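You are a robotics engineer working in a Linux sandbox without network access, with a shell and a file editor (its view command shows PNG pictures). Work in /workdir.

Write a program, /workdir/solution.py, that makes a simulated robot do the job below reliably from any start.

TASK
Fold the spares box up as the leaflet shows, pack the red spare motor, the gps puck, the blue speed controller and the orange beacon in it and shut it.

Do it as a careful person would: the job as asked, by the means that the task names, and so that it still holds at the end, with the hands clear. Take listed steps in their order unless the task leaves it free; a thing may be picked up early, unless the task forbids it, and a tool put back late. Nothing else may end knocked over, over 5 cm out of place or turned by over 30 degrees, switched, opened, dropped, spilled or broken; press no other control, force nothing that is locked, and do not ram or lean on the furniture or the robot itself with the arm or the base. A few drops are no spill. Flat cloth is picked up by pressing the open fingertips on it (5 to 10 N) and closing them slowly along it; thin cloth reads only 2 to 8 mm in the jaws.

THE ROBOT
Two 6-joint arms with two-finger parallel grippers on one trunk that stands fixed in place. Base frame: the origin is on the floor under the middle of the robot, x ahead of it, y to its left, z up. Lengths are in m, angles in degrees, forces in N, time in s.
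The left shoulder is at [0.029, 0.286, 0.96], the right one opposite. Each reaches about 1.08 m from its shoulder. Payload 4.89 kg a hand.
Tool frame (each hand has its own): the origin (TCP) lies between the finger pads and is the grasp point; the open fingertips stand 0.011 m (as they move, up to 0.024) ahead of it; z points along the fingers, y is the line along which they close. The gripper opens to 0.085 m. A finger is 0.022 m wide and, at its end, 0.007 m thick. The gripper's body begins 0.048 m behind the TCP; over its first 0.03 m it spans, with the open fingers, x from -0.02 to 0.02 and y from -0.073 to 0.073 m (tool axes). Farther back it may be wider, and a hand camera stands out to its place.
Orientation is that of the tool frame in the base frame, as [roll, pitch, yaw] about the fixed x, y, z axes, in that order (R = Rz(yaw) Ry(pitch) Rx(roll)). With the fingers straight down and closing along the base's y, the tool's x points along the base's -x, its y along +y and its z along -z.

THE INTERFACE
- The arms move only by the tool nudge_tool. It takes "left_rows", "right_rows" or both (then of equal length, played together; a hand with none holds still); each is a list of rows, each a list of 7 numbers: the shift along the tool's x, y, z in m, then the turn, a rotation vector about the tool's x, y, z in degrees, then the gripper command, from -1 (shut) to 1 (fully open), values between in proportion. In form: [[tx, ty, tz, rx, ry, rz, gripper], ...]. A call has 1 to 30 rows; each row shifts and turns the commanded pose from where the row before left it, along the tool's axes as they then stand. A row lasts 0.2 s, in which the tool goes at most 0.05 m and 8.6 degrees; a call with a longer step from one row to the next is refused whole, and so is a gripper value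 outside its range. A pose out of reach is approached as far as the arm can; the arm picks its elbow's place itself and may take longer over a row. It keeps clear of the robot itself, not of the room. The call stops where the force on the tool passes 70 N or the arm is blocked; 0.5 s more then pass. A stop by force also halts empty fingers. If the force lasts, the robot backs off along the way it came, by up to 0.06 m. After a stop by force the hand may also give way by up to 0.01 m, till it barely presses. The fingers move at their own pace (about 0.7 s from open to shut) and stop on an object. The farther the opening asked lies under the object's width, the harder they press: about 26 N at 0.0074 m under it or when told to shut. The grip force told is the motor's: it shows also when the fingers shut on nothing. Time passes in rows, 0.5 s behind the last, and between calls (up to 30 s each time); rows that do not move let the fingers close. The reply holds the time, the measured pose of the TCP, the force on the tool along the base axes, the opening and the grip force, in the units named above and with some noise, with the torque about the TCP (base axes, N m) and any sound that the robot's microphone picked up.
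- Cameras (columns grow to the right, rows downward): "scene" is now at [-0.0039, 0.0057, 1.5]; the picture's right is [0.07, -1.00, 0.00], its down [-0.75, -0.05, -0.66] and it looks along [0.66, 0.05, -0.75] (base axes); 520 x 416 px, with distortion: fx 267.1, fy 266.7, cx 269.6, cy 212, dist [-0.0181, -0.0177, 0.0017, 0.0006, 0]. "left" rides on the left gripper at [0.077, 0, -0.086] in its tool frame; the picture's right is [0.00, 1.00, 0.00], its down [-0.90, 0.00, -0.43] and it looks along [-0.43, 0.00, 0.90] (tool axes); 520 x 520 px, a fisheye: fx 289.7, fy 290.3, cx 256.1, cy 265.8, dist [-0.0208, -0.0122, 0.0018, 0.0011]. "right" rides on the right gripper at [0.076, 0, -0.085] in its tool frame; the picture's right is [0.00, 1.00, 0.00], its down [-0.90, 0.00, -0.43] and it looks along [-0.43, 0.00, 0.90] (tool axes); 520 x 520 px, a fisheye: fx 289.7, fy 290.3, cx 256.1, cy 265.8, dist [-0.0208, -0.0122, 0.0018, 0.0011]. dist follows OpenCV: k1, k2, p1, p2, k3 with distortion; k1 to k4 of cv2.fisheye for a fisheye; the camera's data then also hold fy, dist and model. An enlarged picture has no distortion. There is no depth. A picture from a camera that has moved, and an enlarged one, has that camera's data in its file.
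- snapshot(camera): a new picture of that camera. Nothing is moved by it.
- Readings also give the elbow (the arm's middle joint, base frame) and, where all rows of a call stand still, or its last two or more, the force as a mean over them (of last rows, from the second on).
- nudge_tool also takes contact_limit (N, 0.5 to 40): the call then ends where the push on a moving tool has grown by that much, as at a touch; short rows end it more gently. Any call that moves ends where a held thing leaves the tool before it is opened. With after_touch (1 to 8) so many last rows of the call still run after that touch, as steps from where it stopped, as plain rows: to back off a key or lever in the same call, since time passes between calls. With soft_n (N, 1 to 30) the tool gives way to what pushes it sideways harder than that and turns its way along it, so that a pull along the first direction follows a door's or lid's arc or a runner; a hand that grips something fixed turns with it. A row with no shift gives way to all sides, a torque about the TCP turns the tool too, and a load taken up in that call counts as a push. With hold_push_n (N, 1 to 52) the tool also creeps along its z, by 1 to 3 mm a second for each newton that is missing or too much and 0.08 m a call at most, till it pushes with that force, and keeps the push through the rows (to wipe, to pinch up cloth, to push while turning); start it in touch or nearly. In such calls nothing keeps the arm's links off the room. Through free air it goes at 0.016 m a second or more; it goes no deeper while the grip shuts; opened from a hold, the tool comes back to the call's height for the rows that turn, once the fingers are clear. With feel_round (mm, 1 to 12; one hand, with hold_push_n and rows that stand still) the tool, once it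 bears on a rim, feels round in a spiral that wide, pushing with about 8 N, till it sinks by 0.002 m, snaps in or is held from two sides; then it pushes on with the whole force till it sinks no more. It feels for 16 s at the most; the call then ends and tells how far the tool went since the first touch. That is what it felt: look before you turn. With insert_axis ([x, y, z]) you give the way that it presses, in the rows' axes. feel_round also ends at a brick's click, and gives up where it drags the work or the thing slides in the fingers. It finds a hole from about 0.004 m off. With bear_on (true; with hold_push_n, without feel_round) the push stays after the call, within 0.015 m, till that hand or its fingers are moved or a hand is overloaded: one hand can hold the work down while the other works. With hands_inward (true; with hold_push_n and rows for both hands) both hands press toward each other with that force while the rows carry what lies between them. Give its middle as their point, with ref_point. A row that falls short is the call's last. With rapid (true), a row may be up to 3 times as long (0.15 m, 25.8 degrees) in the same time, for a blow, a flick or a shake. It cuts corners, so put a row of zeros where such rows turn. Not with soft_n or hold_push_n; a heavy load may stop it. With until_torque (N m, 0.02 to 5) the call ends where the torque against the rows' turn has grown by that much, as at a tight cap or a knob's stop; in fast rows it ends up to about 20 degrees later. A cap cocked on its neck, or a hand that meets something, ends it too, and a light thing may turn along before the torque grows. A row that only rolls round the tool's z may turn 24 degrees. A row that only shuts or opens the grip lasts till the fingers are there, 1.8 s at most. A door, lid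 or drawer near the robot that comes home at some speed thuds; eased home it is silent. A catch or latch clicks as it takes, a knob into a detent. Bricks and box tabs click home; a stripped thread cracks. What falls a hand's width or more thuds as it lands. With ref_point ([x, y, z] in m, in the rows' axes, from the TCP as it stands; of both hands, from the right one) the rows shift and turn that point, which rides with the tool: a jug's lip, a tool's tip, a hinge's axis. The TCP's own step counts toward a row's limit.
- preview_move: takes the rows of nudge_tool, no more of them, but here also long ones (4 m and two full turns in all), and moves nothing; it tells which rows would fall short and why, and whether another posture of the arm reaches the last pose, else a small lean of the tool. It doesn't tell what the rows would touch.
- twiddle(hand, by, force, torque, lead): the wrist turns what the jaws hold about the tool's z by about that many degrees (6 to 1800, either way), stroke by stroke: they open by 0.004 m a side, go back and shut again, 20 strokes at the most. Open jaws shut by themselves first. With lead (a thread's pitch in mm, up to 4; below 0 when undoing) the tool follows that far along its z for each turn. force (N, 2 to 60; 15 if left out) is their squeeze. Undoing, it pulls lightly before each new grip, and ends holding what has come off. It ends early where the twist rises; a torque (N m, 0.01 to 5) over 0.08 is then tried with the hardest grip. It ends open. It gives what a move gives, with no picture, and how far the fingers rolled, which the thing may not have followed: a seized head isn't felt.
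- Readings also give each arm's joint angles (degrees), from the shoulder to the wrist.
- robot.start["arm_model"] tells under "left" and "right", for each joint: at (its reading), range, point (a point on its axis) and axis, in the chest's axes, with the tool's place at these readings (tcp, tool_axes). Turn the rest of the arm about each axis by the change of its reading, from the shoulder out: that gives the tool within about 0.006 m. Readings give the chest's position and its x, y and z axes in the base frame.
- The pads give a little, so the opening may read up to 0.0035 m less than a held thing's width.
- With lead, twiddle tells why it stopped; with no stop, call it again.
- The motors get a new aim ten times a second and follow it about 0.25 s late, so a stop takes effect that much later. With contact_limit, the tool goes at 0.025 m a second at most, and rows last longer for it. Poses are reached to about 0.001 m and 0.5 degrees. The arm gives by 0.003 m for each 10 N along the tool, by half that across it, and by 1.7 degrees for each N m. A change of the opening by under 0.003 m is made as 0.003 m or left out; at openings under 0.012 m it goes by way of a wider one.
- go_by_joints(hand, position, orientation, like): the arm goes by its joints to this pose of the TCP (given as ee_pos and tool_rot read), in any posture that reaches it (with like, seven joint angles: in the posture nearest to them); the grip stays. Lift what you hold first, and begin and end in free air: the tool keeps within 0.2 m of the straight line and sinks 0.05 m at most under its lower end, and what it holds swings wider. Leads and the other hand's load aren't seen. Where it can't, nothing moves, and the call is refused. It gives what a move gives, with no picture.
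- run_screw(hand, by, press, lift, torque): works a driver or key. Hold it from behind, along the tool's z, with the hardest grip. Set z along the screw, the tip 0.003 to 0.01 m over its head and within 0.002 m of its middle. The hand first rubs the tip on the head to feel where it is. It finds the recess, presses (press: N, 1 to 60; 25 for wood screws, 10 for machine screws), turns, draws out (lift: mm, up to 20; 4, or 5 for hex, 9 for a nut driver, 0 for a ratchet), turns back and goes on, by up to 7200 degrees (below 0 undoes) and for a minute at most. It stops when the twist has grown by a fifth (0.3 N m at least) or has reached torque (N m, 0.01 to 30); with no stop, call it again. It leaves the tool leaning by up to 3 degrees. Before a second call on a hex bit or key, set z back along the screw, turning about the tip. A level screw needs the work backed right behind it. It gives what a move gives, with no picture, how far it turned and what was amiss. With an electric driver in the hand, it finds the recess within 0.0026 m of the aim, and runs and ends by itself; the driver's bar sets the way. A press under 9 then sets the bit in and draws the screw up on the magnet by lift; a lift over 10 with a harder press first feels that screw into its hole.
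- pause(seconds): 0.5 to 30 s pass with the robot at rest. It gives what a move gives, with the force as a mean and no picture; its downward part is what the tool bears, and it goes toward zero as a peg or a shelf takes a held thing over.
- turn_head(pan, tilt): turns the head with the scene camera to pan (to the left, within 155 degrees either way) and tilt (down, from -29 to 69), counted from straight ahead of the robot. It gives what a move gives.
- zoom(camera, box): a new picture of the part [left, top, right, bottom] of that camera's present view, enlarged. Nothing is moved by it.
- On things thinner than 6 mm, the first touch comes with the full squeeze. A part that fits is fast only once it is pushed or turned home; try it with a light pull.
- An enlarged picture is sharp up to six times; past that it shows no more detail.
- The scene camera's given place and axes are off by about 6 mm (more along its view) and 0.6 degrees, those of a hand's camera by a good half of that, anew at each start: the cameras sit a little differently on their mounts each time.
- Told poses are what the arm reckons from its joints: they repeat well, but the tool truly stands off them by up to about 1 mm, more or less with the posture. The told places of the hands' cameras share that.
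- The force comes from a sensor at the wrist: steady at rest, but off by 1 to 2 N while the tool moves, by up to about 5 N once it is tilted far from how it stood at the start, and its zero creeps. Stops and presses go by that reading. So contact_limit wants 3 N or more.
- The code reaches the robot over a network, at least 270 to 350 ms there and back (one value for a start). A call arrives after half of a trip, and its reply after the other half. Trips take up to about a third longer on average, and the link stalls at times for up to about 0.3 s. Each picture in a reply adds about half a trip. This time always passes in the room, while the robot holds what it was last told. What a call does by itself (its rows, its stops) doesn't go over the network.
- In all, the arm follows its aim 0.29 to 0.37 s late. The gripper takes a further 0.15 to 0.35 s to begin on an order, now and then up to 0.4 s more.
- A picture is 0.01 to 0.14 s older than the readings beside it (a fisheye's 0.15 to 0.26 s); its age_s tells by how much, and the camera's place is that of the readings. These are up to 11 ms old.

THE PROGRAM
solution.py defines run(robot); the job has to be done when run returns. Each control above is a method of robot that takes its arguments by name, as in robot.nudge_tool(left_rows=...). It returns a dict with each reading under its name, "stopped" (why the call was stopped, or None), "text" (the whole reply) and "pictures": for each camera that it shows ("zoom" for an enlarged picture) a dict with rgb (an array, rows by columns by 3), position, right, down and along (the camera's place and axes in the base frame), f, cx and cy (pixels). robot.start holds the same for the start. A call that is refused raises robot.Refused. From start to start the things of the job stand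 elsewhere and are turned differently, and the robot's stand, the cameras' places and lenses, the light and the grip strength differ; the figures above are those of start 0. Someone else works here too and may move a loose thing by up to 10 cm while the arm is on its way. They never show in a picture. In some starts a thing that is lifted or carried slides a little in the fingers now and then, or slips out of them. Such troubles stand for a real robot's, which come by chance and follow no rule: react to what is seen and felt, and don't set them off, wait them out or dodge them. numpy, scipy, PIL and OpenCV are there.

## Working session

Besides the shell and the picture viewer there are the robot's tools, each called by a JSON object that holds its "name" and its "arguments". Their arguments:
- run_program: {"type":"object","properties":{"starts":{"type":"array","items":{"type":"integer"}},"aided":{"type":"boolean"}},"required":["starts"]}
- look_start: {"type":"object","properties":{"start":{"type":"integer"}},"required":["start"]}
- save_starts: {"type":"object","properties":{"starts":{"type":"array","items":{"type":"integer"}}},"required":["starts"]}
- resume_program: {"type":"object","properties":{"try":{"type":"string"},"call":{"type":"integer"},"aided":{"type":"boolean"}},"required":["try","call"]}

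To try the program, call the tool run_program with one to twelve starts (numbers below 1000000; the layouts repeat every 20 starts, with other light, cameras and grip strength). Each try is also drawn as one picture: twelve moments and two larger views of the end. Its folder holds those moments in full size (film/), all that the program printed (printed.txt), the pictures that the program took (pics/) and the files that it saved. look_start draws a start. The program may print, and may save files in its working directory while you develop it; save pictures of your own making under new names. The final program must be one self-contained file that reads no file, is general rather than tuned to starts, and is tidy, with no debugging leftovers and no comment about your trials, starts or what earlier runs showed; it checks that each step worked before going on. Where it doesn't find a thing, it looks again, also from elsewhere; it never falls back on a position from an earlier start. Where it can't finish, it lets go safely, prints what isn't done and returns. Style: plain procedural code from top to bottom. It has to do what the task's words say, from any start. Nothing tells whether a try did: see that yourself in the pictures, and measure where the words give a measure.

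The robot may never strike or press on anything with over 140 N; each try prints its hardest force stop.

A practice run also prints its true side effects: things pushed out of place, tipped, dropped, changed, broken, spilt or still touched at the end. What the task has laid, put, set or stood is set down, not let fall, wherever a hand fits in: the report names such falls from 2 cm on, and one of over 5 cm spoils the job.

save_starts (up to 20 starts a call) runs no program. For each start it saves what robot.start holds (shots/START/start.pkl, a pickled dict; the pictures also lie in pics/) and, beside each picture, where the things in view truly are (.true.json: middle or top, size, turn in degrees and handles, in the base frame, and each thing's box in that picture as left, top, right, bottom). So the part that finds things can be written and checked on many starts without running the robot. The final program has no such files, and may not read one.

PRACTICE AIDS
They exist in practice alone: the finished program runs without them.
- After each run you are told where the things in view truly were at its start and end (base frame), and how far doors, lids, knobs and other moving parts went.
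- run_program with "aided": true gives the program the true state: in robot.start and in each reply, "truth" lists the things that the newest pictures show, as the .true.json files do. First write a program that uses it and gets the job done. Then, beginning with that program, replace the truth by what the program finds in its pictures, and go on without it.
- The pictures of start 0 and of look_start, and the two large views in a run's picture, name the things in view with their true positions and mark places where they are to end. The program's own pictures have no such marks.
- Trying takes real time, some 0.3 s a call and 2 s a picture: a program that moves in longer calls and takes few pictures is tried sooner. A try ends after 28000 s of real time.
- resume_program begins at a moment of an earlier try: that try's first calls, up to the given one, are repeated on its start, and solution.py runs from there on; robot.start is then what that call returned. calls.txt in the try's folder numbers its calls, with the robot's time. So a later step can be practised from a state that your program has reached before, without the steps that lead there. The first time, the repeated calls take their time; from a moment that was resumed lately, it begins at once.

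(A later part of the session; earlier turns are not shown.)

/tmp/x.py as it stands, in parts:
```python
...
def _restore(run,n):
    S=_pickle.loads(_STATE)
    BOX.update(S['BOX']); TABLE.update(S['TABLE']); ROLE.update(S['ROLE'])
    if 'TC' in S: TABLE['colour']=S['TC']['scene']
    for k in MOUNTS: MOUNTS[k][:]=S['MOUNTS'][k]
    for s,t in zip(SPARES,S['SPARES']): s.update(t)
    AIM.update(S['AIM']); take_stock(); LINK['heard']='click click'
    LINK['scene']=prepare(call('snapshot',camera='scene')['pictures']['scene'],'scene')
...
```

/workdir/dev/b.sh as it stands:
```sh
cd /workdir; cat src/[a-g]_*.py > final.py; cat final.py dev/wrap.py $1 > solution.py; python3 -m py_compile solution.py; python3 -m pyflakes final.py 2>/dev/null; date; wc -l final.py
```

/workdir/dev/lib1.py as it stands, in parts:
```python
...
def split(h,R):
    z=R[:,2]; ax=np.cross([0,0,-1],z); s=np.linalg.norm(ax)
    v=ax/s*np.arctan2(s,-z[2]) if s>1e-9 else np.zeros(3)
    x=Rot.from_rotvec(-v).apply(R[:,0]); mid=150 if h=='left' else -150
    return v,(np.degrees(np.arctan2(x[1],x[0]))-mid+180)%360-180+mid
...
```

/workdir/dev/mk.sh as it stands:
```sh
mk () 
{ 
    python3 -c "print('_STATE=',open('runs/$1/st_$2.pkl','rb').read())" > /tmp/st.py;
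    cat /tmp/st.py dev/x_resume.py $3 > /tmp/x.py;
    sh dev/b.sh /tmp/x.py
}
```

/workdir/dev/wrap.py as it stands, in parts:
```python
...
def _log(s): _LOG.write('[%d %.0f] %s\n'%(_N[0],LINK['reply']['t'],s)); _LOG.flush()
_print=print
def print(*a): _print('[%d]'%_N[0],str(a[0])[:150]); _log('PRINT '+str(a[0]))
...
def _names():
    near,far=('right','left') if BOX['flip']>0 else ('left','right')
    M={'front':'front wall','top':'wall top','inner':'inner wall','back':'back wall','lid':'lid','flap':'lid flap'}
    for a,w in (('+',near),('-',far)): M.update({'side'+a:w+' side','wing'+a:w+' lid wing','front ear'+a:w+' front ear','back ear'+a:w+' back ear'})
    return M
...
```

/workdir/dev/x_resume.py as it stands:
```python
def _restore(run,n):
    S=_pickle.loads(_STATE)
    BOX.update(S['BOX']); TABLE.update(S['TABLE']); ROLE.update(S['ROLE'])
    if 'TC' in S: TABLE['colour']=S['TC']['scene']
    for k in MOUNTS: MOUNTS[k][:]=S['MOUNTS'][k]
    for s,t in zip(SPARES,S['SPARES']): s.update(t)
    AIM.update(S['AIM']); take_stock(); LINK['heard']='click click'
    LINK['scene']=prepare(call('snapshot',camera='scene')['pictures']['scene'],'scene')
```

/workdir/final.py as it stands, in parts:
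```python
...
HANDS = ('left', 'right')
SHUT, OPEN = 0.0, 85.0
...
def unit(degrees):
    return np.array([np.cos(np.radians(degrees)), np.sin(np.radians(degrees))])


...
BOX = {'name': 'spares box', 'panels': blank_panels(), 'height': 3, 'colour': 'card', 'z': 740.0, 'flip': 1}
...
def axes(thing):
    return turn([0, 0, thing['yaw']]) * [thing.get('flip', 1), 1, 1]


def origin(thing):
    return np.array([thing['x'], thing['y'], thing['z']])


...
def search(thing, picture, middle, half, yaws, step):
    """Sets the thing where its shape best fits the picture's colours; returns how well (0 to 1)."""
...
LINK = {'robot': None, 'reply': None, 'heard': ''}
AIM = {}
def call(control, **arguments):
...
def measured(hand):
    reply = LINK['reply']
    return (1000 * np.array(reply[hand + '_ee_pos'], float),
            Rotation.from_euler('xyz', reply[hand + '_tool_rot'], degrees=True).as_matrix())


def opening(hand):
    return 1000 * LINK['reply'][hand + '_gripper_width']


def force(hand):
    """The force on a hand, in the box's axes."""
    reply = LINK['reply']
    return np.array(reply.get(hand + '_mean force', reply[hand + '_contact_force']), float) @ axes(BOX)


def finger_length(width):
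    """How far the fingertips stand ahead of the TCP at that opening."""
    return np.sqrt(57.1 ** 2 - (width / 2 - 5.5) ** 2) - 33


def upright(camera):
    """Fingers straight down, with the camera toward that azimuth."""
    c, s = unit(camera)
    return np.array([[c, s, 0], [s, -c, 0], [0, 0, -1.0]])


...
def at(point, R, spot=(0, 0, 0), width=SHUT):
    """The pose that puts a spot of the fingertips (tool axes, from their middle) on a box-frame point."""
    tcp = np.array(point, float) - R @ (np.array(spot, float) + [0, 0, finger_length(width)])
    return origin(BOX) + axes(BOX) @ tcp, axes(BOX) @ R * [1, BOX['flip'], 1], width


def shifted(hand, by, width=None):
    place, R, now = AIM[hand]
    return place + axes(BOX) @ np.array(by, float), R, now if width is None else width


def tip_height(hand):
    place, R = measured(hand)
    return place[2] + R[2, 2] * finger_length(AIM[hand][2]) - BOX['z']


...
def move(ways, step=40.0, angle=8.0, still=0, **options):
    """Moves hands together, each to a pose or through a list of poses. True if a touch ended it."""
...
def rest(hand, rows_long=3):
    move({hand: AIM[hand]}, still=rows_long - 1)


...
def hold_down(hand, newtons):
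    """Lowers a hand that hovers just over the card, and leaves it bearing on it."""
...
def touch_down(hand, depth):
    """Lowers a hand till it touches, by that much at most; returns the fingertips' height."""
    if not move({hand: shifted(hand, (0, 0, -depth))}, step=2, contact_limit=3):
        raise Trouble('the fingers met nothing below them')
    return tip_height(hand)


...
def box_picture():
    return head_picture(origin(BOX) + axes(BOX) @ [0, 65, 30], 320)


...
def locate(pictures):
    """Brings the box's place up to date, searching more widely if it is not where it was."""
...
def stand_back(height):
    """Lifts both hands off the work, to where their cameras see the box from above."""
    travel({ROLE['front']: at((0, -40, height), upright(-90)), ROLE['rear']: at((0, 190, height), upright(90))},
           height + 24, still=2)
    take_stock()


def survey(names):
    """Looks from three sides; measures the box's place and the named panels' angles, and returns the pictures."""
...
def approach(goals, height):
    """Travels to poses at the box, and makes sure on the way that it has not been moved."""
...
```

```bash
cd /workdir; cat > /tmp/x_creep_body.py <<'E'
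def _ang(name):
    call('zoom',camera='scene',box=_BOXPX[0]) if False else None
    return (_TRUTH.get('now') or {}).get(_names()[name],{}).get('now')
def fold_flap(name, hand, azimuth, length, middle, camera, peak, holder, hold_pose, height):
    outward = np.array([*unit(azimuth), 0])
    leading = (-11 * np.sign(np.cos(np.radians(azimuth - camera))), 0, 0)
    def pose_at(angle, r, z=1.5, off=0.0):
        c, s = unit(angle)
        return at(np.array([*middle, z + r * s - off * c]) + outward * (r * c + off * s), upright(camera), leading)
    approach({holder: hold_pose, hand: pose_at(0, length + 6, 8)}, height)
    hold_down(holder, 42)
    N=_NS[name]
    rest(hand); zero=force(hand)
    table = touch_down(hand, 13)
    move({hand: pose_at(0, length - 2, table)}, step=3, still=3)
    total=0
    for _ in range(6):
        missing = N - (force(hand) - zero) @ outward
        if abs(missing) < 1: break
        sh=np.clip(missing/3.3,-3,3); move({hand: shifted(hand, -sh * outward)}, still=3); total+=sh
    r=length-2-total
    f0=force(hand)-zero; z0=tip_height(hand)
    def tip():
        p,R=measured(hand); q=(p+R@(np.array(leading)+[0,0,finger_length(0)])-origin(BOX))@axes(BOX)-[*middle,0]
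        return q@outward,q[2]
    t0=tip()
    s='THR %s %s N%d push %.1f fz %.1f z %.1f table %.1f r %.1f tip %.1f,%.1f:'%(name,hand,N,f0@outward,f0[2],z0,table,r,*t0)
    move({hand:[pose_at(a, r, table) for a in (4, 9, 15)]})
    for k in range(4):
        f1=force(hand)-zero; t=tip()
        _TRUTH['n']=-5
        call('snapshot',camera=holder)
        a=_ang(name)
        s+=' | t%.1f %.1f,%.1f F%.1f,%.1f a=%s'%(LINK['reply']['t'],*t,f1@outward,f1[2],a)
        if a is not None: s+=' up %.1f'%((t[1]-1.5)*np.cos(np.radians(a))-(t[0]-t0[0]+length)*np.sin(np.radians(a))+1.5)
        if k<3: rest(hand)
    _log(s); _print(s)
    move({hand:[pose_at(15,length+12)]})
    BOX[name]=4.0
def run(robot):
    LINK.update(robot=robot, reply=robot.start)
    AIM.update({hand: (*measured(hand), min(opening(hand), OPEN)) for hand in HANDS})
    _restore(0,0)
    for f,a in ((fold_side,(1,)),(fold_side,(-1,)),(fold_wing,(-1,)),(fold_wing,(1,)),(fold_lid_flap,())):
        try:
            f(*a); stand_back(185); locate([box_picture()])
        except Trouble as e: _print(e)
E
(echo "_NS={'side+':13,'side-':13,'wing-':13,'wing+':13,'flap':13}"; cat /tmp/x_creep_body.py) > /tmp/x_creep.py; ls runs/069_start430/st_06*; . dev/mk.sh; mk 069_start430 067 /tmp/x_creep.py
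```

```text
runs/069_start430/st_060.pkl
runs/069_start430/st_062.pkl
runs/069_start430/st_063.pkl
runs/069_start430/st_065.pkl
runs/069_start430/st_066.pkl
runs/069_start430/st_067.pkl
runs/069_start430/st_069.pkl
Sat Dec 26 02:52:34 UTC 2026
1438 final.py
```

{"name": "resume_program", "arguments": {"try": "069_start430", "call": 67, "aided": true}}

```text
start 430: the program ran to its end; ended at 327 s after 112 calls; force stops 0; side effects: none; picture: runs/072_start430/film.png
truly, at the start (base frame, m): spares box middle [0.6, 0.118, 0.741], turned -166.0 degrees; red spare motor middle [0.47, -0.177, 0.751], turned 29.0 degrees; spares box inside top [0.6, 0.117, 0.743], turned -166.0 degrees; gps puck middle [0.548, -0.283, 0.749], turned 141.0 degrees; blue speed controller middle [0.792, 0.065, 0.748], turned 31.0 degrees; orange beacon middle [0.722, 0.331, 0.749], turned -89.0 degrees; spares box left front ear middle [0.687, 0.246, 0.741], turned to -0.0 degrees (shut 90.0, open 0.0); spares box left side middle [0.712, 0.146, 0.741], turned to 0.0 degrees (shut 90.0, open 0.0); spares box wall top middle [0.568, 0.244, 0.741], turned to -0.0 degrees (shut 90.0, open 0.0); spares box front wall middle [0.575, 0.216, 0.741], turned to -0.0 degrees (shut 90.0, open 0.0); spares box inner wall middle [0.562, 0.27, 0.741], turned to 0.0 degrees (shut 90.0, open 0.0); spares box left back ear middle [0.737, 0.049, 0.741], turned to 0.0 degrees (shut 90.0, open 0.0); spares box right lid wing middle [0.546, -0.102, 0.741], turned to 0.0 degrees (shut 90.0, open 0.0); spares box right front ear middle [0.462, 0.189, 0.741], turned to -0.0 degrees (shut 90.0, open 0.0); spares box back wall middle [0.624, 0.02, 0.741], turned to -0.0 degrees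 (shut 90.0, open 0.0); spares box lid middle [0.647, -0.073, 0.741], turned to 0.0 degrees (shut 90.0, open 0.0)
truly, at the end (base frame, m): spares box middle [0.57, 0.093, 0.742], turned -180.0 degrees; red spare motor middle [0.449, -0.233, 0.751], turned 28.0 degrees; spares box inside top [0.57, 0.091, 0.743], turned -180.0 degrees; gps puck middle [0.548, -0.283, 0.749], turned 141.0 degrees; blue speed controller middle [0.724, -0.239, 0.748], turned 31.0 degrees; orange beacon middle [0.722, 0.331, 0.749], turned -89.0 degrees; spares box lid middle [0.571, -0.105, 0.742], turned to 0.1 degrees (shut 90.0, open 0.0); spares box front wall middle [0.57, 0.194, 0.742], turned to -0.0 degrees (shut 90.0, open 0.0); spares box back wall middle [0.571, -0.009, 0.742], turned to -0.2 degrees (shut 90.0, open 0.0); spares box wall top middle [0.569, 0.222, 0.742], turned to 0.3 degrees (shut 90.0, open 0.0); spares box lid flap middle [0.572, -0.196, 0.742], turned to -0.0 degrees (shut 90.0, open 0.0); spares box right lid wing middle [0.466, -0.108, 0.742], turned to 0.5 degrees (shut 90.0, open 0.0); spares box left lid wing middle [0.677, -0.107, 0.742], turned to 0.4 degrees (shut 90.0, open 0.0); spares box inner wall middle [0.569, 0.249, 0.742], turned to -0.0 degrees (shut 90.0, open 0.0); spares box right side middle [0.454, 0.092, 0.742], turned to 0.1 degrees (shut 90.0, open 0.0); spares box left side middle [0.686, 0.093, 0.742], turned to 0.0 degrees (shut 90.0, open 0.0)
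truly, parts that move: spares box left front ear turns from 90 (shut) to 0 (open) degrees: -0 at the start, -0 to 0.1 on the way, 0 at the end; spares box left side turns from 90 (shut) to 0 (open) degrees: 0 at the start, 0 to 14.3 on the way, 0 at the end; spares box wall top turns from 90 (shut) to 0 (open) degrees: -0 at the start, -0 to 0.3 on the way, 0.3 at the end; spares box front wall turns from 90 (shut) to 0 (open) degrees: -0 at the start, -0 to -0 on the way, -0 at the end; spares box inner wall turns from 90 (shut) to 0 (open) degrees: 0 at the start, 0 to 0 on the way, -0 at the end; spares box left back ear turns from 90 (shut) to 0 (open) degrees: 0 at the start, 0 to 0.1 on the way, 0.1 at the end; spares box right lid wing turns from 90 (shut) to 0 (open) degrees: 0 at the start, 0 to 10.4 on the way, 0.5 at the end; spares box right front ear turns from 90 (shut) to 0 (open) degrees: -0 at the start, -0 to -0 on the way, 0 at the end
THR side+ left N13 push 12.2 fz 1.9 z 0.2 table 0.3 r 43.8 tip 49.4,0.1: | t157.3 48.2,9.4 F13.0,-1.3 a=11.0 up 0.4 | t159.5 48.0,9.6 F12.7,-1.6 a=11.1 up 0.5 | t161.7 47.9,9.6 F12.3,-1.6 a=11.1 up 0.5 | t163.9 47.8,9.6 F12.0,-1.7 a=11.1 up 0.6
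THR side- right N13 push 12.8 fz -0.7 z 2.1 table 0.9 r 45.0 tip 49.3,1.9: | t194.5 47.9,12.6 F13.3,-2.4 a=14.3 up 0.7 | t196.7 47.9,12.7 F13.4,-2.4 a=14.3 up 0.8 | t199.0 47.9,12.7 F13.4,-2.4 a=14.3 up 0.8 | t201.2 47.9,12.7 F13.4,-2.4 a=14.3 up 0.8
THR wing- right N13 push 13.6 fz -0.1 z 2.1 table 0.7 r 37.2 tip 41.5,1.9: | t234.3 40.4,10.7 F13.2,-2.9 a=14.3 up 0.9 | t236.6 40.2,11.0 F13.0,-2.7 a=14.3 up 1.2 | t238.8 40.2,11.1 F12.8,-2.6 a=14.3 up 1.3 | t241.1 40.2,11.1 F12.8,-2.5 a=14.3 up 1.3
THR wing+ left N13 push 12.1 fz 1.8 z 0.2 table 0.3 r 35.0 tip 39.7,0.1: | t274.2 38.8,6.8 F12.2,-2.1 a=10.3 up -0.2 | t276.5 38.7,6.9 F12.1,-2.2 a=10.4 up -0.2 | t278.7 38.6,7.0 F11.9,-2.2 a=10.4 up -0.1 | t280.9 38.5,7.0 F11.7,-2.2 a=10.4 up -0.1
THR flap right N13 push 12.5 fz 2.7 z 0.8 table 0.5 r 35.5 tip 40.4,0.6: | t312.2 39.6,8.8 F13.7,-1.2 a=11.8 up 0.8 | t314.5 39.5,8.9 F13.8,-1.5 a=11.9 up 0.8 | t316.7 39.5,8.9 F13.7,-1.5 a=11.9 up 0.8 | t319.0 39.5,8.9 F13.6,-1.5 a=11.9 up 0.8
```

```bash
cd /workdir; python3 - <<'E'
s=open('/tmp/x_creep_body.py').read()
a=s.index("    move({hand:[pose_at(a, r, table) for a in (4, 9, 15)]})"); b=s.index("def run(robot)")
s=s[:a]+'''    for way in ([pose_at(a, r, table) for a in (4, 9, 15)],[pose_at(22,r,table)],[pose_at(30,r,table)],[pose_at(38,r,table)],[pose_at(46,r,table)],[pose_at(54, r - 1.5)],[pose_at(62, r - 2.5, off=1)],[pose_at(70,length-8,off=1.5)]):
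        move({hand:way},still=1)
        f1=force(hand)-zero; t=tip()
        _TRUTH['n']=-5
        call('snapshot',camera=holder)
        a=_ang(name)
        if a is not None:
            c,n=unit(a); R_=f1@outward*c+f1[2]*n; T_=f1@outward*n-f1[2]*c
            s+=' | a%.0f R%.0f T%.1f up%.1f'%(a,R_,T_,(t[1]-1.5)*c-(t[0]-t0[0]+length)*n+1.5)
        else: s+=' | ? F%.1f,%.1f'%(f1@outward,f1[2])
    _log(s); _print(s)
    move({hand: [pose_at(a, length - 8, off=1.5) for a in np.linspace(70, peak, 10)]})
    call('pause', seconds=7)
    move({hand: [pose_at(a, length - 6, off=1.5) for a in np.linspace(peak, 45, 7)] + [pose_at(40, length + 15)]})
    BOX[name] = 0.56 * peak
'''+s[b:].replace("f(*a); stand_back(185); locate([box_picture()])","f(*a); survey(['side+','side-','wing+','wing-','flap'])").replace("(fold_side,(1,)),(fold_side,(-1,)),(fold_wing,(-1,)),(fold_wing,(1,)),(fold_lid_flap,())","(fold_wing,(-1,)),(fold_wing,(1,)),(fold_lid_flap,()),(fold_side,(1,)),(fold_side,(-1,))")
open('/tmp/x_creep_body2.py','w').write(s)
E
(echo "_NS={'side+':13,'side-':13,'wing-':13,'wing+':13,'flap':13}"; cat /tmp/x_creep_body2.py) > /tmp/x_creep.py; . dev/mk.sh; mk 069_start430 067 /tmp/x_creep.py
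```

```text
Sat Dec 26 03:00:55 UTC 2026
1438 final.py
```

{"name": "resume_program", "arguments": {"try": "069_start430", "call": 67, "aided": true}}

```text
start 430: the program ran to its end; ended at 448 s after 177 calls; force stops 0; side effects: none; picture: runs/073_start430/film.png
truly, at the start (base frame, m): spares box middle [0.6, 0.118, 0.741], turned -166.0 degrees; red spare motor middle [0.47, -0.177, 0.751], turned 29.0 degrees; spares box inside top [0.6, 0.117, 0.743], turned -166.0 degrees; gps puck middle [0.548, -0.283, 0.749], turned 141.0 degrees; blue speed controller middle [0.792, 0.065, 0.748], turned 31.0 degrees; orange beacon middle [0.722, 0.331, 0.749], turned -89.0 degrees; spares box left front ear middle [0.687, 0.246, 0.741], turned to -0.0 degrees (shut 90.0, open 0.0); spares box left side middle [0.712, 0.146, 0.741], turned to 0.0 degrees (shut 90.0, open 0.0); spares box wall top middle [0.568, 0.244, 0.741], turned to -0.0 degrees (shut 90.0, open 0.0); spares box front wall middle [0.575, 0.216, 0.741], turned to -0.0 degrees (shut 90.0, open 0.0); spares box inner wall middle [0.562, 0.27, 0.741], turned to 0.0 degrees (shut 90.0, open 0.0); spares box left back ear middle [0.737, 0.049, 0.741], turned to 0.0 degrees (shut 90.0, open 0.0); spares box right lid wing middle [0.546, -0.102, 0.741], turned to 0.0 degrees (shut 90.0, open 0.0); spares box right front ear middle [0.462, 0.189, 0.741], turned to -0.0 degrees (shut 90.0, open 0.0); spares box back wall middle [0.624, 0.02, 0.741], turned to -0.0 degrees (shut 90.0, open 0.0); spares box lid middle [0.647, -0.073, 0.741], turned to 0.0 degrees (shut 90.0, open 0.0)
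truly, at the end (base frame, m): spares box middle [0.572, 0.093, 0.741], turned -180.0 degrees; red spare motor middle [0.449, -0.233, 0.751], turned 28.0 degrees; spares box inside top [0.572, 0.091, 0.743], turned -180.0 degrees; gps puck middle [0.548, -0.283, 0.749], turned 141.0 degrees; blue speed controller middle [0.724, -0.239, 0.748], turned 31.0 degrees; orange beacon middle [0.722, 0.331, 0.749], turned -89.0 degrees; spares box right side middle [0.479, 0.092, 0.766], turned to 86.6 degrees (shut 90.0, open 0.0); spares box left side middle [0.666, 0.093, 0.766], turned to 85.7 degrees (shut 90.0, open 0.0); spares box right lid wing middle [0.49, -0.108, 0.76], turned to 100.6 degrees (shut 90.0, open 0.0); spares box lid middle [0.574, -0.105, 0.742], turned to -0.1 degrees (shut 90.0, open 0.0); spares box lid flap middle [0.574, -0.187, 0.758], turned to 55.5 degrees (shut 90.0, open 0.0); spares box front wall middle [0.571, 0.194, 0.742], turned to 0.0 degrees (shut 90.0, open 0.0); spares box right front ear middle [0.472, 0.194, 0.766], turned to -12.8 degrees (shut 90.0, open 0.0); spares box left front ear middle [0.67, 0.195, 0.766], turned to -10.7 degrees (shut 90.0, open 0.0); spares box wall top middle [0.571, 0.222, 0.742], turned to 0.2 degrees (shut 90.0, open 0.0); spares box back wall middle [0.573, -0.009, 0.742], turned to 0.1 degrees (shut 90.0, open 0.0)
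truly, parts that move: spares box left front ear turns from 90 (shut) to 0 (open) degrees: -0 at the start, -25.3 to -0 on the way, -10.7 at the end; spares box left side turns from 90 (shut) to 0 (open) degrees: 0 at the start, 0 to 145.3 on the way, 85.7 at the end; spares box wall top turns from 90 (shut) to 0 (open) degrees: -0 at the start, -0 to 0.3 on the way, 0.2 at the end; spares box front wall turns from 90 (shut) to 0 (open) degrees: -0 at the start, -0 to 0.1 on the way, 0 at the end; spares box inner wall turns from 90 (shut) to 0 (open) degrees: 0 at the start, 0 to 0 on the way, -0 at the end; spares box left back ear turns from 90 (shut) to 0 (open) degrees: 0 at the start, -25.3 to 0.2 on the way, -10.6 at the end; spares box right lid wing turns from 90 (shut) to 0 (open) degrees: 0 at the start, 0 to 168.9 on the way, 100.6 at the end; spares box right front ear turns from 90 (shut) to 0 (open) degrees: -0 at the start, -28.3 to 0.1 on the way, -12.8 at the end
THR wing- right N13 push 13.6 fz 0.1 z 2.2 table 0.8 r 37.0 tip 41.6,2.0: | a14 R12 T4.9 up1.0 | a14 R12 T4.1 up5.5 | a4 R1 T0.5 up17.2 | a4 R0 T1.0 up21.9 | a4 R1 T0.4 up25.5 | a4 R0 T1.2 up28.6 | a4 R0 T0.6 up30.6 | a4 R0 T-0.4 up30.1
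THR wing+ left N13 push 13.0 fz 2.6 z 0.3 table 0.2 r 34.9 tip 40.8,0.2: | a11 R11 T4.2 up-0.3 | a16 R13 T5.9 up-0.0 | a23 R14 T6.6 up0.1 | a32 R15 T6.2 up0.4 | a44 R16 T6.3 up-0.4 | a54 R14 T5.3 up0.1 | a60 R18 T5.0 up0.4 | a68 R16 T4.9 up0.6
THR flap right N13 push 14.1 fz 0.2 z 0.7 table 0.9 r 35.2 tip 39.7,0.6: | a11 R13 T4.7 up0.9 | a19 R14 T5.5 up0.9 | a27 R14 T5.8 up1.1 | a35 R14 T4.9 up1.3 | a45 R12 T4.2 up0.1 | a59 R4 T2.9 up-2.1 | a65 R3 T3.2 up-2.0 | a72 R1 T3.6 up-1.1
THR side+ left N13 push 12.5 fz 3.7 z 0.4 table 0.3 r 44.2 tip 49.7,0.3: | a10 R10 T4.5 up0.3 | a17 R12 T6.2 up1.2 | a24 R13 T5.9 up1.5 | a32 R12 T5.6 up1.9 | a41 R15 T5.6 up2.0 | a51 R17 T4.7 up2.3 | a58 R21 T4.8 up2.7 | a67 R24 T4.4 up2.4
THR side- right N13 push 12.7 fz -0.8 z 2.1 table 0.8 r 43.7 tip 48.3,1.9: | a14 R14 T5.6 up0.8 | a21 R11 T5.7 up1.2 | a29 R12 T6.0 up1.0 | a37 R11 T5.5 up1.2 | a44 R10 T5.6 up1.4 | a53 R12 T5.5 up1.2 | a60 R14 T5.1 up1.2 | a66 R16 T5.2 up1.2
```

```bash
cd /workdir; (echo "_NS={k:20 for k in ('side+','side-','wing-','wing+','flap')}"; cat /tmp/x_creep_body2.py) > /tmp/x_creep.py; . dev/mk.sh; mk 069_start430 067 /tmp/x_creep.py
```

```text
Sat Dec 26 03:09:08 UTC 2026
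1438 final.py
```

{"name": "resume_program", "arguments": {"try": "069_start430", "call": 67, "aided": true}}

```text
start 430: the program ran to its end; ended at 454 s after 180 calls; force stops 0; side effects: none; picture: runs/074_start430/film.png
truly, at the start (base frame, m): spares box middle [0.6, 0.118, 0.741], turned -166.0 degrees; red spare motor middle [0.47, -0.177, 0.751], turned 29.0 degrees; spares box inside top [0.6, 0.117, 0.743], turned -166.0 degrees; gps puck middle [0.548, -0.283, 0.749], turned 141.0 degrees; blue speed controller middle [0.792, 0.065, 0.748], turned 31.0 degrees; orange beacon middle [0.722, 0.331, 0.749], turned -89.0 degrees; spares box left front ear middle [0.687, 0.246, 0.741], turned to -0.0 degrees (shut 90.0, open 0.0); spares box left side middle [0.712, 0.146, 0.741], turned to 0.0 degrees (shut 90.0, open 0.0); spares box wall top middle [0.568, 0.244, 0.741], turned to -0.0 degrees (shut 90.0, open 0.0); spares box front wall middle [0.575, 0.216, 0.741], turned to -0.0 degrees (shut 90.0, open 0.0); spares box inner wall middle [0.562, 0.27, 0.741], turned to 0.0 degrees (shut 90.0, open 0.0); spares box left back ear middle [0.737, 0.049, 0.741], turned to 0.0 degrees (shut 90.0, open 0.0); spares box right lid wing middle [0.546, -0.102, 0.741], turned to 0.0 degrees (shut 90.0, open 0.0); spares box right front ear middle [0.462, 0.189, 0.741], turned to -0.0 degrees (shut 90.0, open 0.0); spares box back wall middle [0.624, 0.02, 0.741], turned to -0.0 degrees (shut 90.0, open 0.0); spares box lid middle [0.647, -0.073, 0.741], turned to 0.0 degrees (shut 90.0, open 0.0)
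truly, at the end (base frame, m): spares box middle [0.574, 0.093, 0.741], turned -180.0 degrees; red spare motor middle [0.449, -0.233, 0.751], turned 28.0 degrees; spares box inside top [0.574, 0.091, 0.743], turned -180.0 degrees; gps puck middle [0.548, -0.283, 0.749], turned 141.0 degrees; blue speed controller middle [0.724, -0.239, 0.748], turned 31.0 degrees; orange beacon middle [0.722, 0.331, 0.749], turned -89.0 degrees; spares box right side middle [0.481, 0.093, 0.766], turned to 86.3 degrees (shut 90.0, open 0.0); spares box left side middle [0.667, 0.093, 0.766], turned to 86.0 degrees (shut 90.0, open 0.0); spares box right lid wing middle [0.491, -0.108, 0.76], turned to 100.7 degrees (shut 90.0, open 0.0); spares box left lid wing middle [0.658, -0.107, 0.76], turned to 102.0 degrees (shut 90.0, open 0.0); spares box lid middle [0.574, -0.104, 0.742], turned to -0.1 degrees (shut 90.0, open 0.0); spares box lid flap middle [0.575, -0.187, 0.758], turned to 55.4 degrees (shut 90.0, open 0.0); spares box front wall middle [0.573, 0.194, 0.742], turned to 0.1 degrees (shut 90.0, open 0.0); spares box right front ear middle [0.474, 0.194, 0.766], turned to -12.4 degrees (shut 90.0, open 0.0); spares box left front ear middle [0.673, 0.195, 0.766], turned to -11.7 degrees (shut 90.0, open 0.0); spares box wall top middle [0.573, 0.222, 0.742], turned to 0.2 degrees (shut 90.0, open 0.0)
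truly, parts that move: spares box left front ear turns from 90 (shut) to 0 (open) degrees: -0 at the start, -27 to -0 on the way, -11.7 at the end; spares box left side turns from 90 (shut) to 0 (open) degrees: 0 at the start, 0 to 145.9 on the way, 86 at the end; spares box wall top turns from 90 (shut) to 0 (open) degrees: -0 at the start, -0 to 0.3 on the way, 0.2 at the end; spares box front wall turns from 90 (shut) to 0 (open) degrees: -0 at the start, -0 to 0.1 on the way, 0.1 at the end; spares box inner wall turns from 90 (shut) to 0 (open) degrees: 0 at the start, 0 to 0 on the way, -0 at the end; spares box left back ear turns from 90 (shut) to 0 (open) degrees: 0 at the start, -27 to 0.2 on the way, -11.7 at the end; spares box right lid wing turns from 90 (shut) to 0 (open) degrees: 0 at the start, 0 to 169 on the way, 100.7 at the end; spares box right front ear turns from 90 (shut) to 0 (open) degrees: -0 at the start, -27.9 to -0 on the way, -12.4 at the end
THR wing- right N20 push 19.3 fz -0.5 z 2.6 table 0.8 r 34.4 tip 41.3,2.3: | a15 R18 T6.2 up0.9 | a21 R17 T5.6 up0.9 | a29 R17 T5.9 up1.3 | a38 R15 T5.0 up1.5 | a46 R15 T5.6 up1.3 | a54 R15 T4.3 up1.4 | a60 R17 T4.3 up1.7 | a67 R19 T5.0 up1.6
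THR wing+ left N20 push 19.4 fz 5.5 z 0.4 table 0.4 r 33.1 tip 40.4,0.2: | a10 R17 T4.9 up0.1 | a16 R16 T6.7 up0.2 | a23 R18 T6.9 up0.5 | a31 R19 T6.1 up0.7 | a44 R19 T5.9 up-0.1 | a53 R20 T4.7 up0.6 | a59 R21 T4.7 up1.0 | a67 R17 T4.0 up1.3
THR flap right N20 push 18.3 fz 1.7 z 0.8 table 0.6 r 33.1 tip 39.6,0.6: | a12 R19 T4.8 up0.6 | a18 R20 T4.9 up0.8 | a26 R19 T5.8 up1.1 | a35 R20 T5.3 up1.3 | a51 R6 T3.4 up-2.8 | a60 R5 T4.2 up-2.6 | a66 R3 T3.8 up-2.2 | a71 R-0 T3.2 up-1.3
THR side+ left N20 push 19.5 fz 6.1 z 0.4 table 0.4 r 40.5 tip 49.0,0.2: | a10 R17 T4.3 up0.4 | a15 R16 T4.9 up0.7 | a22 R18 T5.5 up0.8 | a30 R21 T5.3 up1.5 | a40 R23 T5.1 up1.9 | a49 R27 T4.8 up2.4 | a64 R2 T3.4 up-2.1 | a68 R0 T3.3 up-0.8
THR side- right N20 push 20.9 fz -1.8 z 2.9 table 0.8 r 41.4 tip 48.8,2.6: | a15 R20 T6.0 up0.8 | a22 R17 T6.3 up1.3 | a30 R15 T5.6 up1.2 | a38 R15 T6.7 up1.4 | a46 R15 T6.0 up1.2 | a54 R15 T5.1 up1.5 | a67 R2 T3.8 up-2.8 | a73 R-2 T3.9 up-2.0
```

```bash
cd /workdir; for d in runs/071_start{406,409,413,400} runs/069_start406; do echo $d; python3 - $d <<'E'
import sys,re
L=open(sys.argv[1]+'/log.txt').read().splitlines()
out=[];last=None
for l in L:
    m=re.search(r'locate at (\S+)',l)
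    if m: last=m.group(1)
    if 'GOAL' in l: out.append(l.split('] ')[1].split(' [')[0])
    if 'slide_box:1004' in l: out.append(last)
    if 'CALIB' in l: out.append('-> '+l.split('at ')[1].split()[0])
    if 'THR' in l: break
print('  '.join(out))
E
done; grep -l "fold the front wall" runs/0*/printed.txt | cut -d/ -f2 | tr '\n' ' '
```

```text
runs/071_start406
-> 461,-39,148.6  GOAL 505 30  461,-39,148.6  473,-12,153.2  482,6,157.4  489,17,161.8  495,23,166.6  500,27,171.1  502,28,174.2  505,29,177.0  -> 507,30,178.6
runs/071_start409
-> 492,-18,-42.6  GOAL 505 -28  492,-18,-42.6  497,-21,-30.7  500,-22,-18.6  505,-25,-7.2  506,-27,-2.9  -> 505,-28,-1.7
runs/071_start413
-> 471,-61,152.1  GOAL 505 30  471,-61,152.1  483,-27,157.0  492,1,162.7  501,20,169.9  504,26,174.3  506,29,177.9  -> 506,30,179.4
runs/071_start400
-> 697,-54,4.4  GOAL 570 -63  697,-54,4.4  625,-60,4.6  581,-63,2.4  577,-63,1.2  576,-63,0.9  -> 574,-63,0.7
runs/069_start406
-> 461,-39,148.6  GOAL 505 30  461,-39,148.6  463,-12,155.4  465,13,163.2  470,26,169.0  483,28,173.9  493,29,176.9  -> 503,30,180.0
041_start11 041_start3 041_start8 042_start0 042_start10 042_start11 042_start13 042_start14 042_start15 042_start17 
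```

```bash
cd /workdir; cat dev/b.sh; wc -l src/*.py; cat src/f_fold.py
```

```text
cd /workdir; cat src/[a-g]_*.py > final.py; cat final.py dev/wrap.py $1 > solution.py; python3 -m py_compile solution.py; python3 -m pyflakes final.py 2>/dev/null; date; wc -l final.py
  126 src/a_head.py
  251 src/b_vision.py
  221 src/c_motion.py
  138 src/d_look.py
  295 src/e_spares.py
  261 src/f_fold.py
  146 src/g_main.py
 1438 total
# ---------------------------------------------------------------- folding

SIDES = {1: '+', -1: '-'}
EARS = {-1: 'front ear', 1: 'back ear'}


def slant(angle):
    return np.array([0, *unit(angle)])


def hover(x, y, R, width):
    """The pose from which a holding hand comes down on the card at that point."""
    return at((x, y, 12), R, low_edge(R), width)


def meet_edge(hand, pose_at, length, direction, newtons):
    """Sets a fingertip on the table and against an edge; returns its height and its distance from the crease."""
    rest(hand)
    zero = force(hand)
    table = touch_down(hand, 13)
    move({hand: pose_at(0, length - 1, table)}, step=3, still=3)
    return table, length - 1 - push_until(hand, direction, newtons, zero)


def fold_flap(name, hand, azimuth, length, middle, camera, peak, holder, hold_pose, height):
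    """Lifts a panel by friction on its edge, bends it to the peak angle and holds it there to set."""
    outward = np.array([*unit(azimuth), 0])
    leading = (-11 * np.sign(np.cos(np.radians(azimuth - camera))), 0, 0)

    def pose_at(angle, r, z=1.5, off=0.0):
        c, s = unit(angle)
        return at(np.array([*middle, z + r * s - off * c]) + outward * (r * c + off * s), upright(camera), leading)

    approach({holder: hold_pose, hand: pose_at(0, length + 6, 8)}, height)
    hold_down(holder, 42)
    if BOX[name] < 8:
        table, r = meet_edge(hand, pose_at, length, -outward, 13)
    else:
        table, r = 3, length - 4
    lift = [pose_at(a, r, table) for a in (4, 9, 15, 22, 30, 38, 46)]
    over = [pose_at(a, length - 8, off=1.5) for a in np.linspace(70, peak, 10)]
    move({hand: lift + [pose_at(54, r - 1.5), pose_at(62, r - 2.5, off=1)] + over})
    call('pause', seconds=7)
    move({hand: [pose_at(a, length - 6, off=1.5) for a in np.linspace(peak, 45, 7)] + [pose_at(40, length + 15)]})
    BOX[name] = 0.56 * peak


def fold_side(sx):
    hand, holder = (ROLE['front'], ROLE['rear'])[::sx]
    azimuth, peak = 90 - 90 * sx, 152 if BOX['side' + SIDES[sx]] < 60 else 160
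    hold = hover(-40 * sx, 0, leaning(azimuth + 180, 30, 0), OPEN)
    fold_flap('side' + SIDES[sx], hand, azimuth, 48, (91.5 * sx, 0), 0, peak, holder, hold, 110)


def fold_ears(sy):
    """Sweeps the ears at one end of the standing sides inward, while the other hand holds the box."""
    hand, holder = (ROLE['rear'], ROLE['front'])[::sy]
    ears, peak = {sx: EARS[sy] + a for sx, a in SIDES.items()}, 155
    sides = [sx for sx in ears if BOX[ears[sx]] < 70] or list(ears)

    def pose_at(sx, angle):
        """The finger pushes low and then rises, or the side would tip in and the ear dig into the floor."""
        c, s = unit(angle)
        off = 1.5 + max(11 * abs(c) + 6.5 * abs(s), 7.5 * abs(c) + 13 * abs(s))
        height, tilt = np.interp(angle, (35, 120), (9, 24)), np.interp(angle, (70, 120), (9, 0))
        point = sx * (91.5 - 38 * s + off * c), sy * (73.2 + 38 * c + off * s), height
        return at(point, leaning(90 - 90 * sx, tilt, 0))

    hold = hover(0, -115 * sy, leaning(-90 * sy, 15, -90 * sy), OPEN)
    approach({holder: hold, hand: raised(pose_at(sides[0], -40), 110)}, 110)
    hold_down(holder, 35)
    for sx in sides:
        travel({hand: pose_at(sx, -40)}, 100)
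        move({hand: [pose_at(sx, a) for a in np.linspace(-25, peak, 19)]}, step=12)
        call('pause', seconds=4)
        move({hand: [pose_at(sx, a) for a in np.linspace(peak, 120, 3)] + [raised(pose_at(sx, 70), 52)]}, step=20)
        # A press on the ear stands its side up straight; a raised ear would block the front wall's top.
        on_ear = [at((x * sx, 74.5 * sy, z), upright(0)) for x, z in ((65, 64), (64, 55), (58, 51), (52, 45.5))]
        move({hand: [raised(AIM[hand], 88)] + on_ear}, step=8, still=5)
        BOX[ears[sx]] = 88.0


def fold_front():
    """Raises the front wall and rolls the inner wall over the ears; let go, both spring halfway back."""
    hand, holder = ROLE['front'], ROLE['rear']

    def pose_at(angle, r, z, tilt=0):
        return at(np.array([0, -76.6, z]) + r * slant(180 - angle), leaning(-90, tilt, -90), (-11, 0, 0))

    approach({holder: hover(0, 28, leaning(90, 25, 90), OPEN), hand: pose_at(0, 110, 8)}, 110)
    hold_down(holder, 40)
    table, r = meet_edge(hand, pose_at, 102, np.array([0, 1, 0]), 12) if BOX['front'] < 8 else (3, 92)
    arc = [(a, r, 0) for a in (2, 4, 7, 10, 14, 18, 23, 28)]
    arc += [(34, r, -4), (40, r, -8), (45, r - 1, -12), (50, r - 3, -15), (56, r - 7, -15), (62, r - 11, -10),
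            (67, 87, -9), (72, 87, -8), (78, 87, -6), (84, 87, -5), (90, 87, -2), (96, 87, 0), (101, 86, 0),
            (107, 85, 0)]
    move({hand: [pose_at(a, r, table, tilt) for a, r, tilt in arc]})
    for y, z in ((-40, 73), (-31, 60), (-27, 50), (-25, 40), (-24, 30), (-26, 24)):
        move({hand: at((0, y, z), upright(-90), (-11, 0, 0))}, step=6, still=1)
    call('pause', seconds=2)
    move({hand: at((0, -26, 90), upright(-90), (-11, 0, 0))}, step=8)
    BOX.update(front=52.0, top=56.0, inner=19.0, **{'side' + a: 87.0 for a in '+-'})


def tuck_inner_wall():
    """Takes the half-folded wall between the fingers, stands it up and squeezes the inner wall down."""
    hand, holder, start = ROLE['front'], ROLE['rear'], min(BOX['front'], 85)

    def pose_at(angle, r, tilt, width=36, off=0):
        """The outer finger backs the wall while the other one bears on the inner wall."""
        point = np.array([0, -76.6, 1.5]) + r * slant(180 - angle) + (1.5 + off) * slant(270 - angle)
        return at(point, leaning(-90, tilt, 0), (0, width / 2, 0), width)

    approach({holder: hover(0, 115, leaning(90, 15, 90), OPEN), hand: pose_at(start, 100, 95 - start, off=6)}, 150)
    hold_down(holder, 30)
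    move({hand: [pose_at(start, r, 95 - start, off=6) for r in (75, 42)]}, step=8, still=1)
    move({hand: [pose_at(a, 42, tilt) for a, tilt in np.linspace((start, 95 - start), (89, 20), 8)]}, still=1)
    for r, tilt in ((36, 12), (28, 4), (20, 0), (12, 0), (4.5, 0)):
        move({hand: pose_at(89.5, r, tilt)}, step=3, angle=3, still=1)
    try:
        for width in (31, 26, 21, 16):
            move({hand: pose_at(89.5, 4.5, 0, width)}, still=2)
        # The card gives slowly; where the squeeze alone falls short, the arm draws the inner wall along.
        for pull in (0, 0, 2, 4):
            move({hand: at((0, -73.2 - pull, 6.5), upright(0))}, still=9)
            if opening(hand) < 11:
                break
    finally:
        move({hand: shifted(hand, (0, 0, 0), 44)}, still=4)
    move({hand: shifted(hand, (0, 0, 75))}, step=15)
    BOX.update(front=90.0, top=88.0, inner=91.0)
    BOX.update({name + a: 90.0 for name in ('side', 'front ear') for a in '+-'})


def tabs_are_home():
    return LINK['heard'].count('click') >= 2


def press_tabs():
    """Presses on the double wall, in its middle and then over each tab, till both tabs have clicked."""
    hand = ROLE['front']
    for x in (0, 50, -50):
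        approach({hand: at((x, -73, 62), upright(-90))}, 110)
        touch_down(hand, 16)
        move({hand: shifted(hand, (0, 0, -9))}, step=2, still=2)
        if tabs_are_home():
            return


def fold_back():
    """Holds the back wall on the table and swings the tray up about its crease."""
    hand, holder = ROLE['front'], ROLE['rear']

    def pose_at(angle, r):
        c, s = unit(angle)
        return at((0, 76.6 - r * c + 6.5 * s, 1.5 + r * s + 6.5 * c), leaning(-90, 10 - angle / 9, -90), (-11, 0, 0))

    approach({holder: hover(0, 108, leaning(90, 40, 90), SHUT), hand: pose_at(0, 165)}, 110)
    hold_down(holder, 30)
    rest(hand)
    zero = force(hand)
    move({hand: pose_at(0, 154)}, step=3, still=3)
    r = 154 - push_until(hand, np.array([0, 1, 0]), 11, zero)
    move({hand: [pose_at(a, r) for a in (2, 5, 9, 14, 20, 26, 32, 38, 44, 50, 56, 62, 68, 74, 79, 84, 88)]})
    call('pause', seconds=5)
    move({hand: [pose_at(a, r) for a in (82, 75, 68, 60, 54)]}, still=2)
    move({hand: [pose_at(54, r + 10), pose_at(54, r + 40)]}, still=2)
    BOX['floor'] = 39.0


def fold_wing(sx):
    hand, holder = (ROLE['front'], ROLE['rear'])[::sx]
    x, tilt = (-33, 35) if sx > 0 else (65, 30)
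    azimuth = 90 - 90 * sx
    hold = hover(x, 205, leaning(azimuth + 180, tilt, 0), 55)
    fold_flap('wing' + SIDES[sx], hand, azimuth, 40, (87 * sx, 211), 0, 172, holder, hold, 190)


def fold_lid_flap():
    """The flap is bent only a little past square, since its spring is what keeps the lid shut."""
    hold = hover(0, 140, leaning(-90, 10, -90), 55)
    fold_flap('flap', ROLE['rear'], 90, 39.3, (0, 268.7), 90, 100, ROLE['front'], hold, 190)


def lower_tray():
    """Lifts the lid by its flap, which lets the tilted tray down onto the table."""
    hand, bend = ROLE['rear'], BOX['flap'] + 2

    def pose_at(angle, out, width):
        point = np.array([0, 76.6, 1.5]) + 192.1 * slant(angle) + out * slant(angle + bend)
        return at(point, leaning(90, 90 - angle - bend, 0), width=width)

    approach({hand: pose_at(0, 50, 28), ROLE['front']: at((0, -200, 200), upright(-90))}, 190)
    move({hand: pose_at(0, 17, 28)}, step=20)
    try:
        move({hand: pose_at(0, 17, SHUT)}, still=5)
        move({hand: [pose_at(a, 17, SHUT) for a in (4, 8, 12, 16, 20, 25, 30, 35, 40, 44, 48)]})
    finally:
        move({hand: shifted(hand, (0, 0, 0), 28)}, still=4)
    move({hand: pose_at(48, 70, 28)}, step=20)
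    BOX.update(back=BOX['floor'] + 2, floor=0.0)


def shut_lid():
    """One hand raises the lid while the other steadies the box; that one then tucks the flap in."""
    front, rear = ROLE['front'], ROLE['rear']
    width, hinge = 46, np.array([0, 80.5, 50.3])

    def behind_lid(back, lid, r, tilt):
        off = 1.5 + 11 * abs(np.sin(np.radians(tilt + back + lid)))
        point = np.array([0, 76.6, 1.5]) + 49 * slant(back) + r * slant(back + lid) + off * slant(back + lid - 90)
        return at(point, leaning(90, tilt, 90))

    def astride(gape, bend, gap_over_lid=0):
        """One finger on the flap and the other over the lid."""
        c, s = unit(bend)
        tilt = np.degrees(np.arcsin((23 * s - 1.5 * c + 1.5 + gap_over_lid) / width)) - gape
        point = hinge + 143 * slant(180 - gape) + 23 * slant(180 - gape + bend) + 1.5 * slant(90 - gape + bend)
        return at(point, leaning(-90, tilt, 0), (0, width / 2, 0), width)

    def on_lid(gape, tilt, from_edge=24):
        point = hinge + (143 - from_edge) * slant(180 - gape) + 1.5 * slant(90 - gape)
        return at(point, leaning(-90, tilt, 0), (0, -width / 2, 0), width)

    def behind_wall(y, z):
        return at((0, y, z), leaning(90, 10, 90), (-11, 0, 0))

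    approach({front: at((0, -77.5, 62), leaning(-90, 40, -90), (-4, 0, 0)),
              rear: at((0, 290, 70), leaning(90, 45, 90))}, 270)
    touch_down(front, 18)
    move({front: shifted(front, (0, 0, -2.5))}, step=3, still=1)
    # The hand leans well back from the lid, whose edge would otherwise catch in the fingers' links.
    rise = [(25, 0, 118, 45), (35, 0, 118, 45), (45, 0, 118, 45), (55, 0, 117, 45), (65, 0, 110, 42), (75, 0, 99, 35),
            (85, 0, 87, 28), (88, 3, 83, 25), (89, 9, 80, 22), (90, 16, 77, 20), (90, 24, 75, 22), (90, 32, 73, 24),
            (90, 40, 72, 26), (90, 46, 72, 30), (90, 52, 72, 34), (90, 57, 72, 38), (90, 62, 72, 40), (90, 66, 72, 40)]
    move({rear: [behind_lid(*stage) for stage in rise]}, step=25, still=1)
    move({front: [shifted(front, by) for by in ((0, -12, 8), (0, -50, 25), (0, -60, 80))]})
    move({front: swing(front, AIM[front], on_lid(42, 0, 5))}, step=49, angle=8.5)
    move({front: [on_lid(29, -3, 20), astride(25, 42), astride(22, 42)]}, step=8, still=2)
    backing = [behind_wall(y, z) for y, z in ((96, 90), (94, 40), (87, 40), (81.5, 40))]
    move({rear: [shifted(rear, (0, 12, 16))] + backing}, step=20, still=2)
    bends = ((50, 0), (58, 0), (66, 1), (74, 2), (82, 3), (90, 3), (98, 3))
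    move({front: [astride(22, bend, over) for bend, over in bends]}, angle=5)
    for bend in (106, 113, 120):
        move({front: astride(22, bend, 3)}, step=8, angle=5, still=2)
        zero = force(front)
        move({front: [astride(gape, bend, over) for gape, over in ((20, 3), (18, 3), (16, 3), (14, 2), (12, 0))]},
             still=2)
        if (force(front) - zero)[2] < 6:
            break
    move({front: [on_lid(12, 19, 38), on_lid(12, 20, 30), on_lid(11, 18)]}, angle=5, still=2)
    move({front: [on_lid(8, 12), on_lid(5, 8), on_lid(2, 5), on_lid(0, 5), on_lid(-0.7, 5)]}, angle=5)
    call('pause', seconds=8)
    blocked = (measured(front)[0] - AIM[front][0])[2] > 6
    move({front: [shifted(front, (0, 0, z)) for z in (3, 6, 10, 20, 40)]})
    move({rear: [shifted(rear, (0, y, 0)) for y in (3, 6, 10, 20, 40)]})
    BOX.update(back=88.0, lid=92.0, flap=88.0)
    if blocked:
        raise Trouble('the lid did not go all the way down')
```

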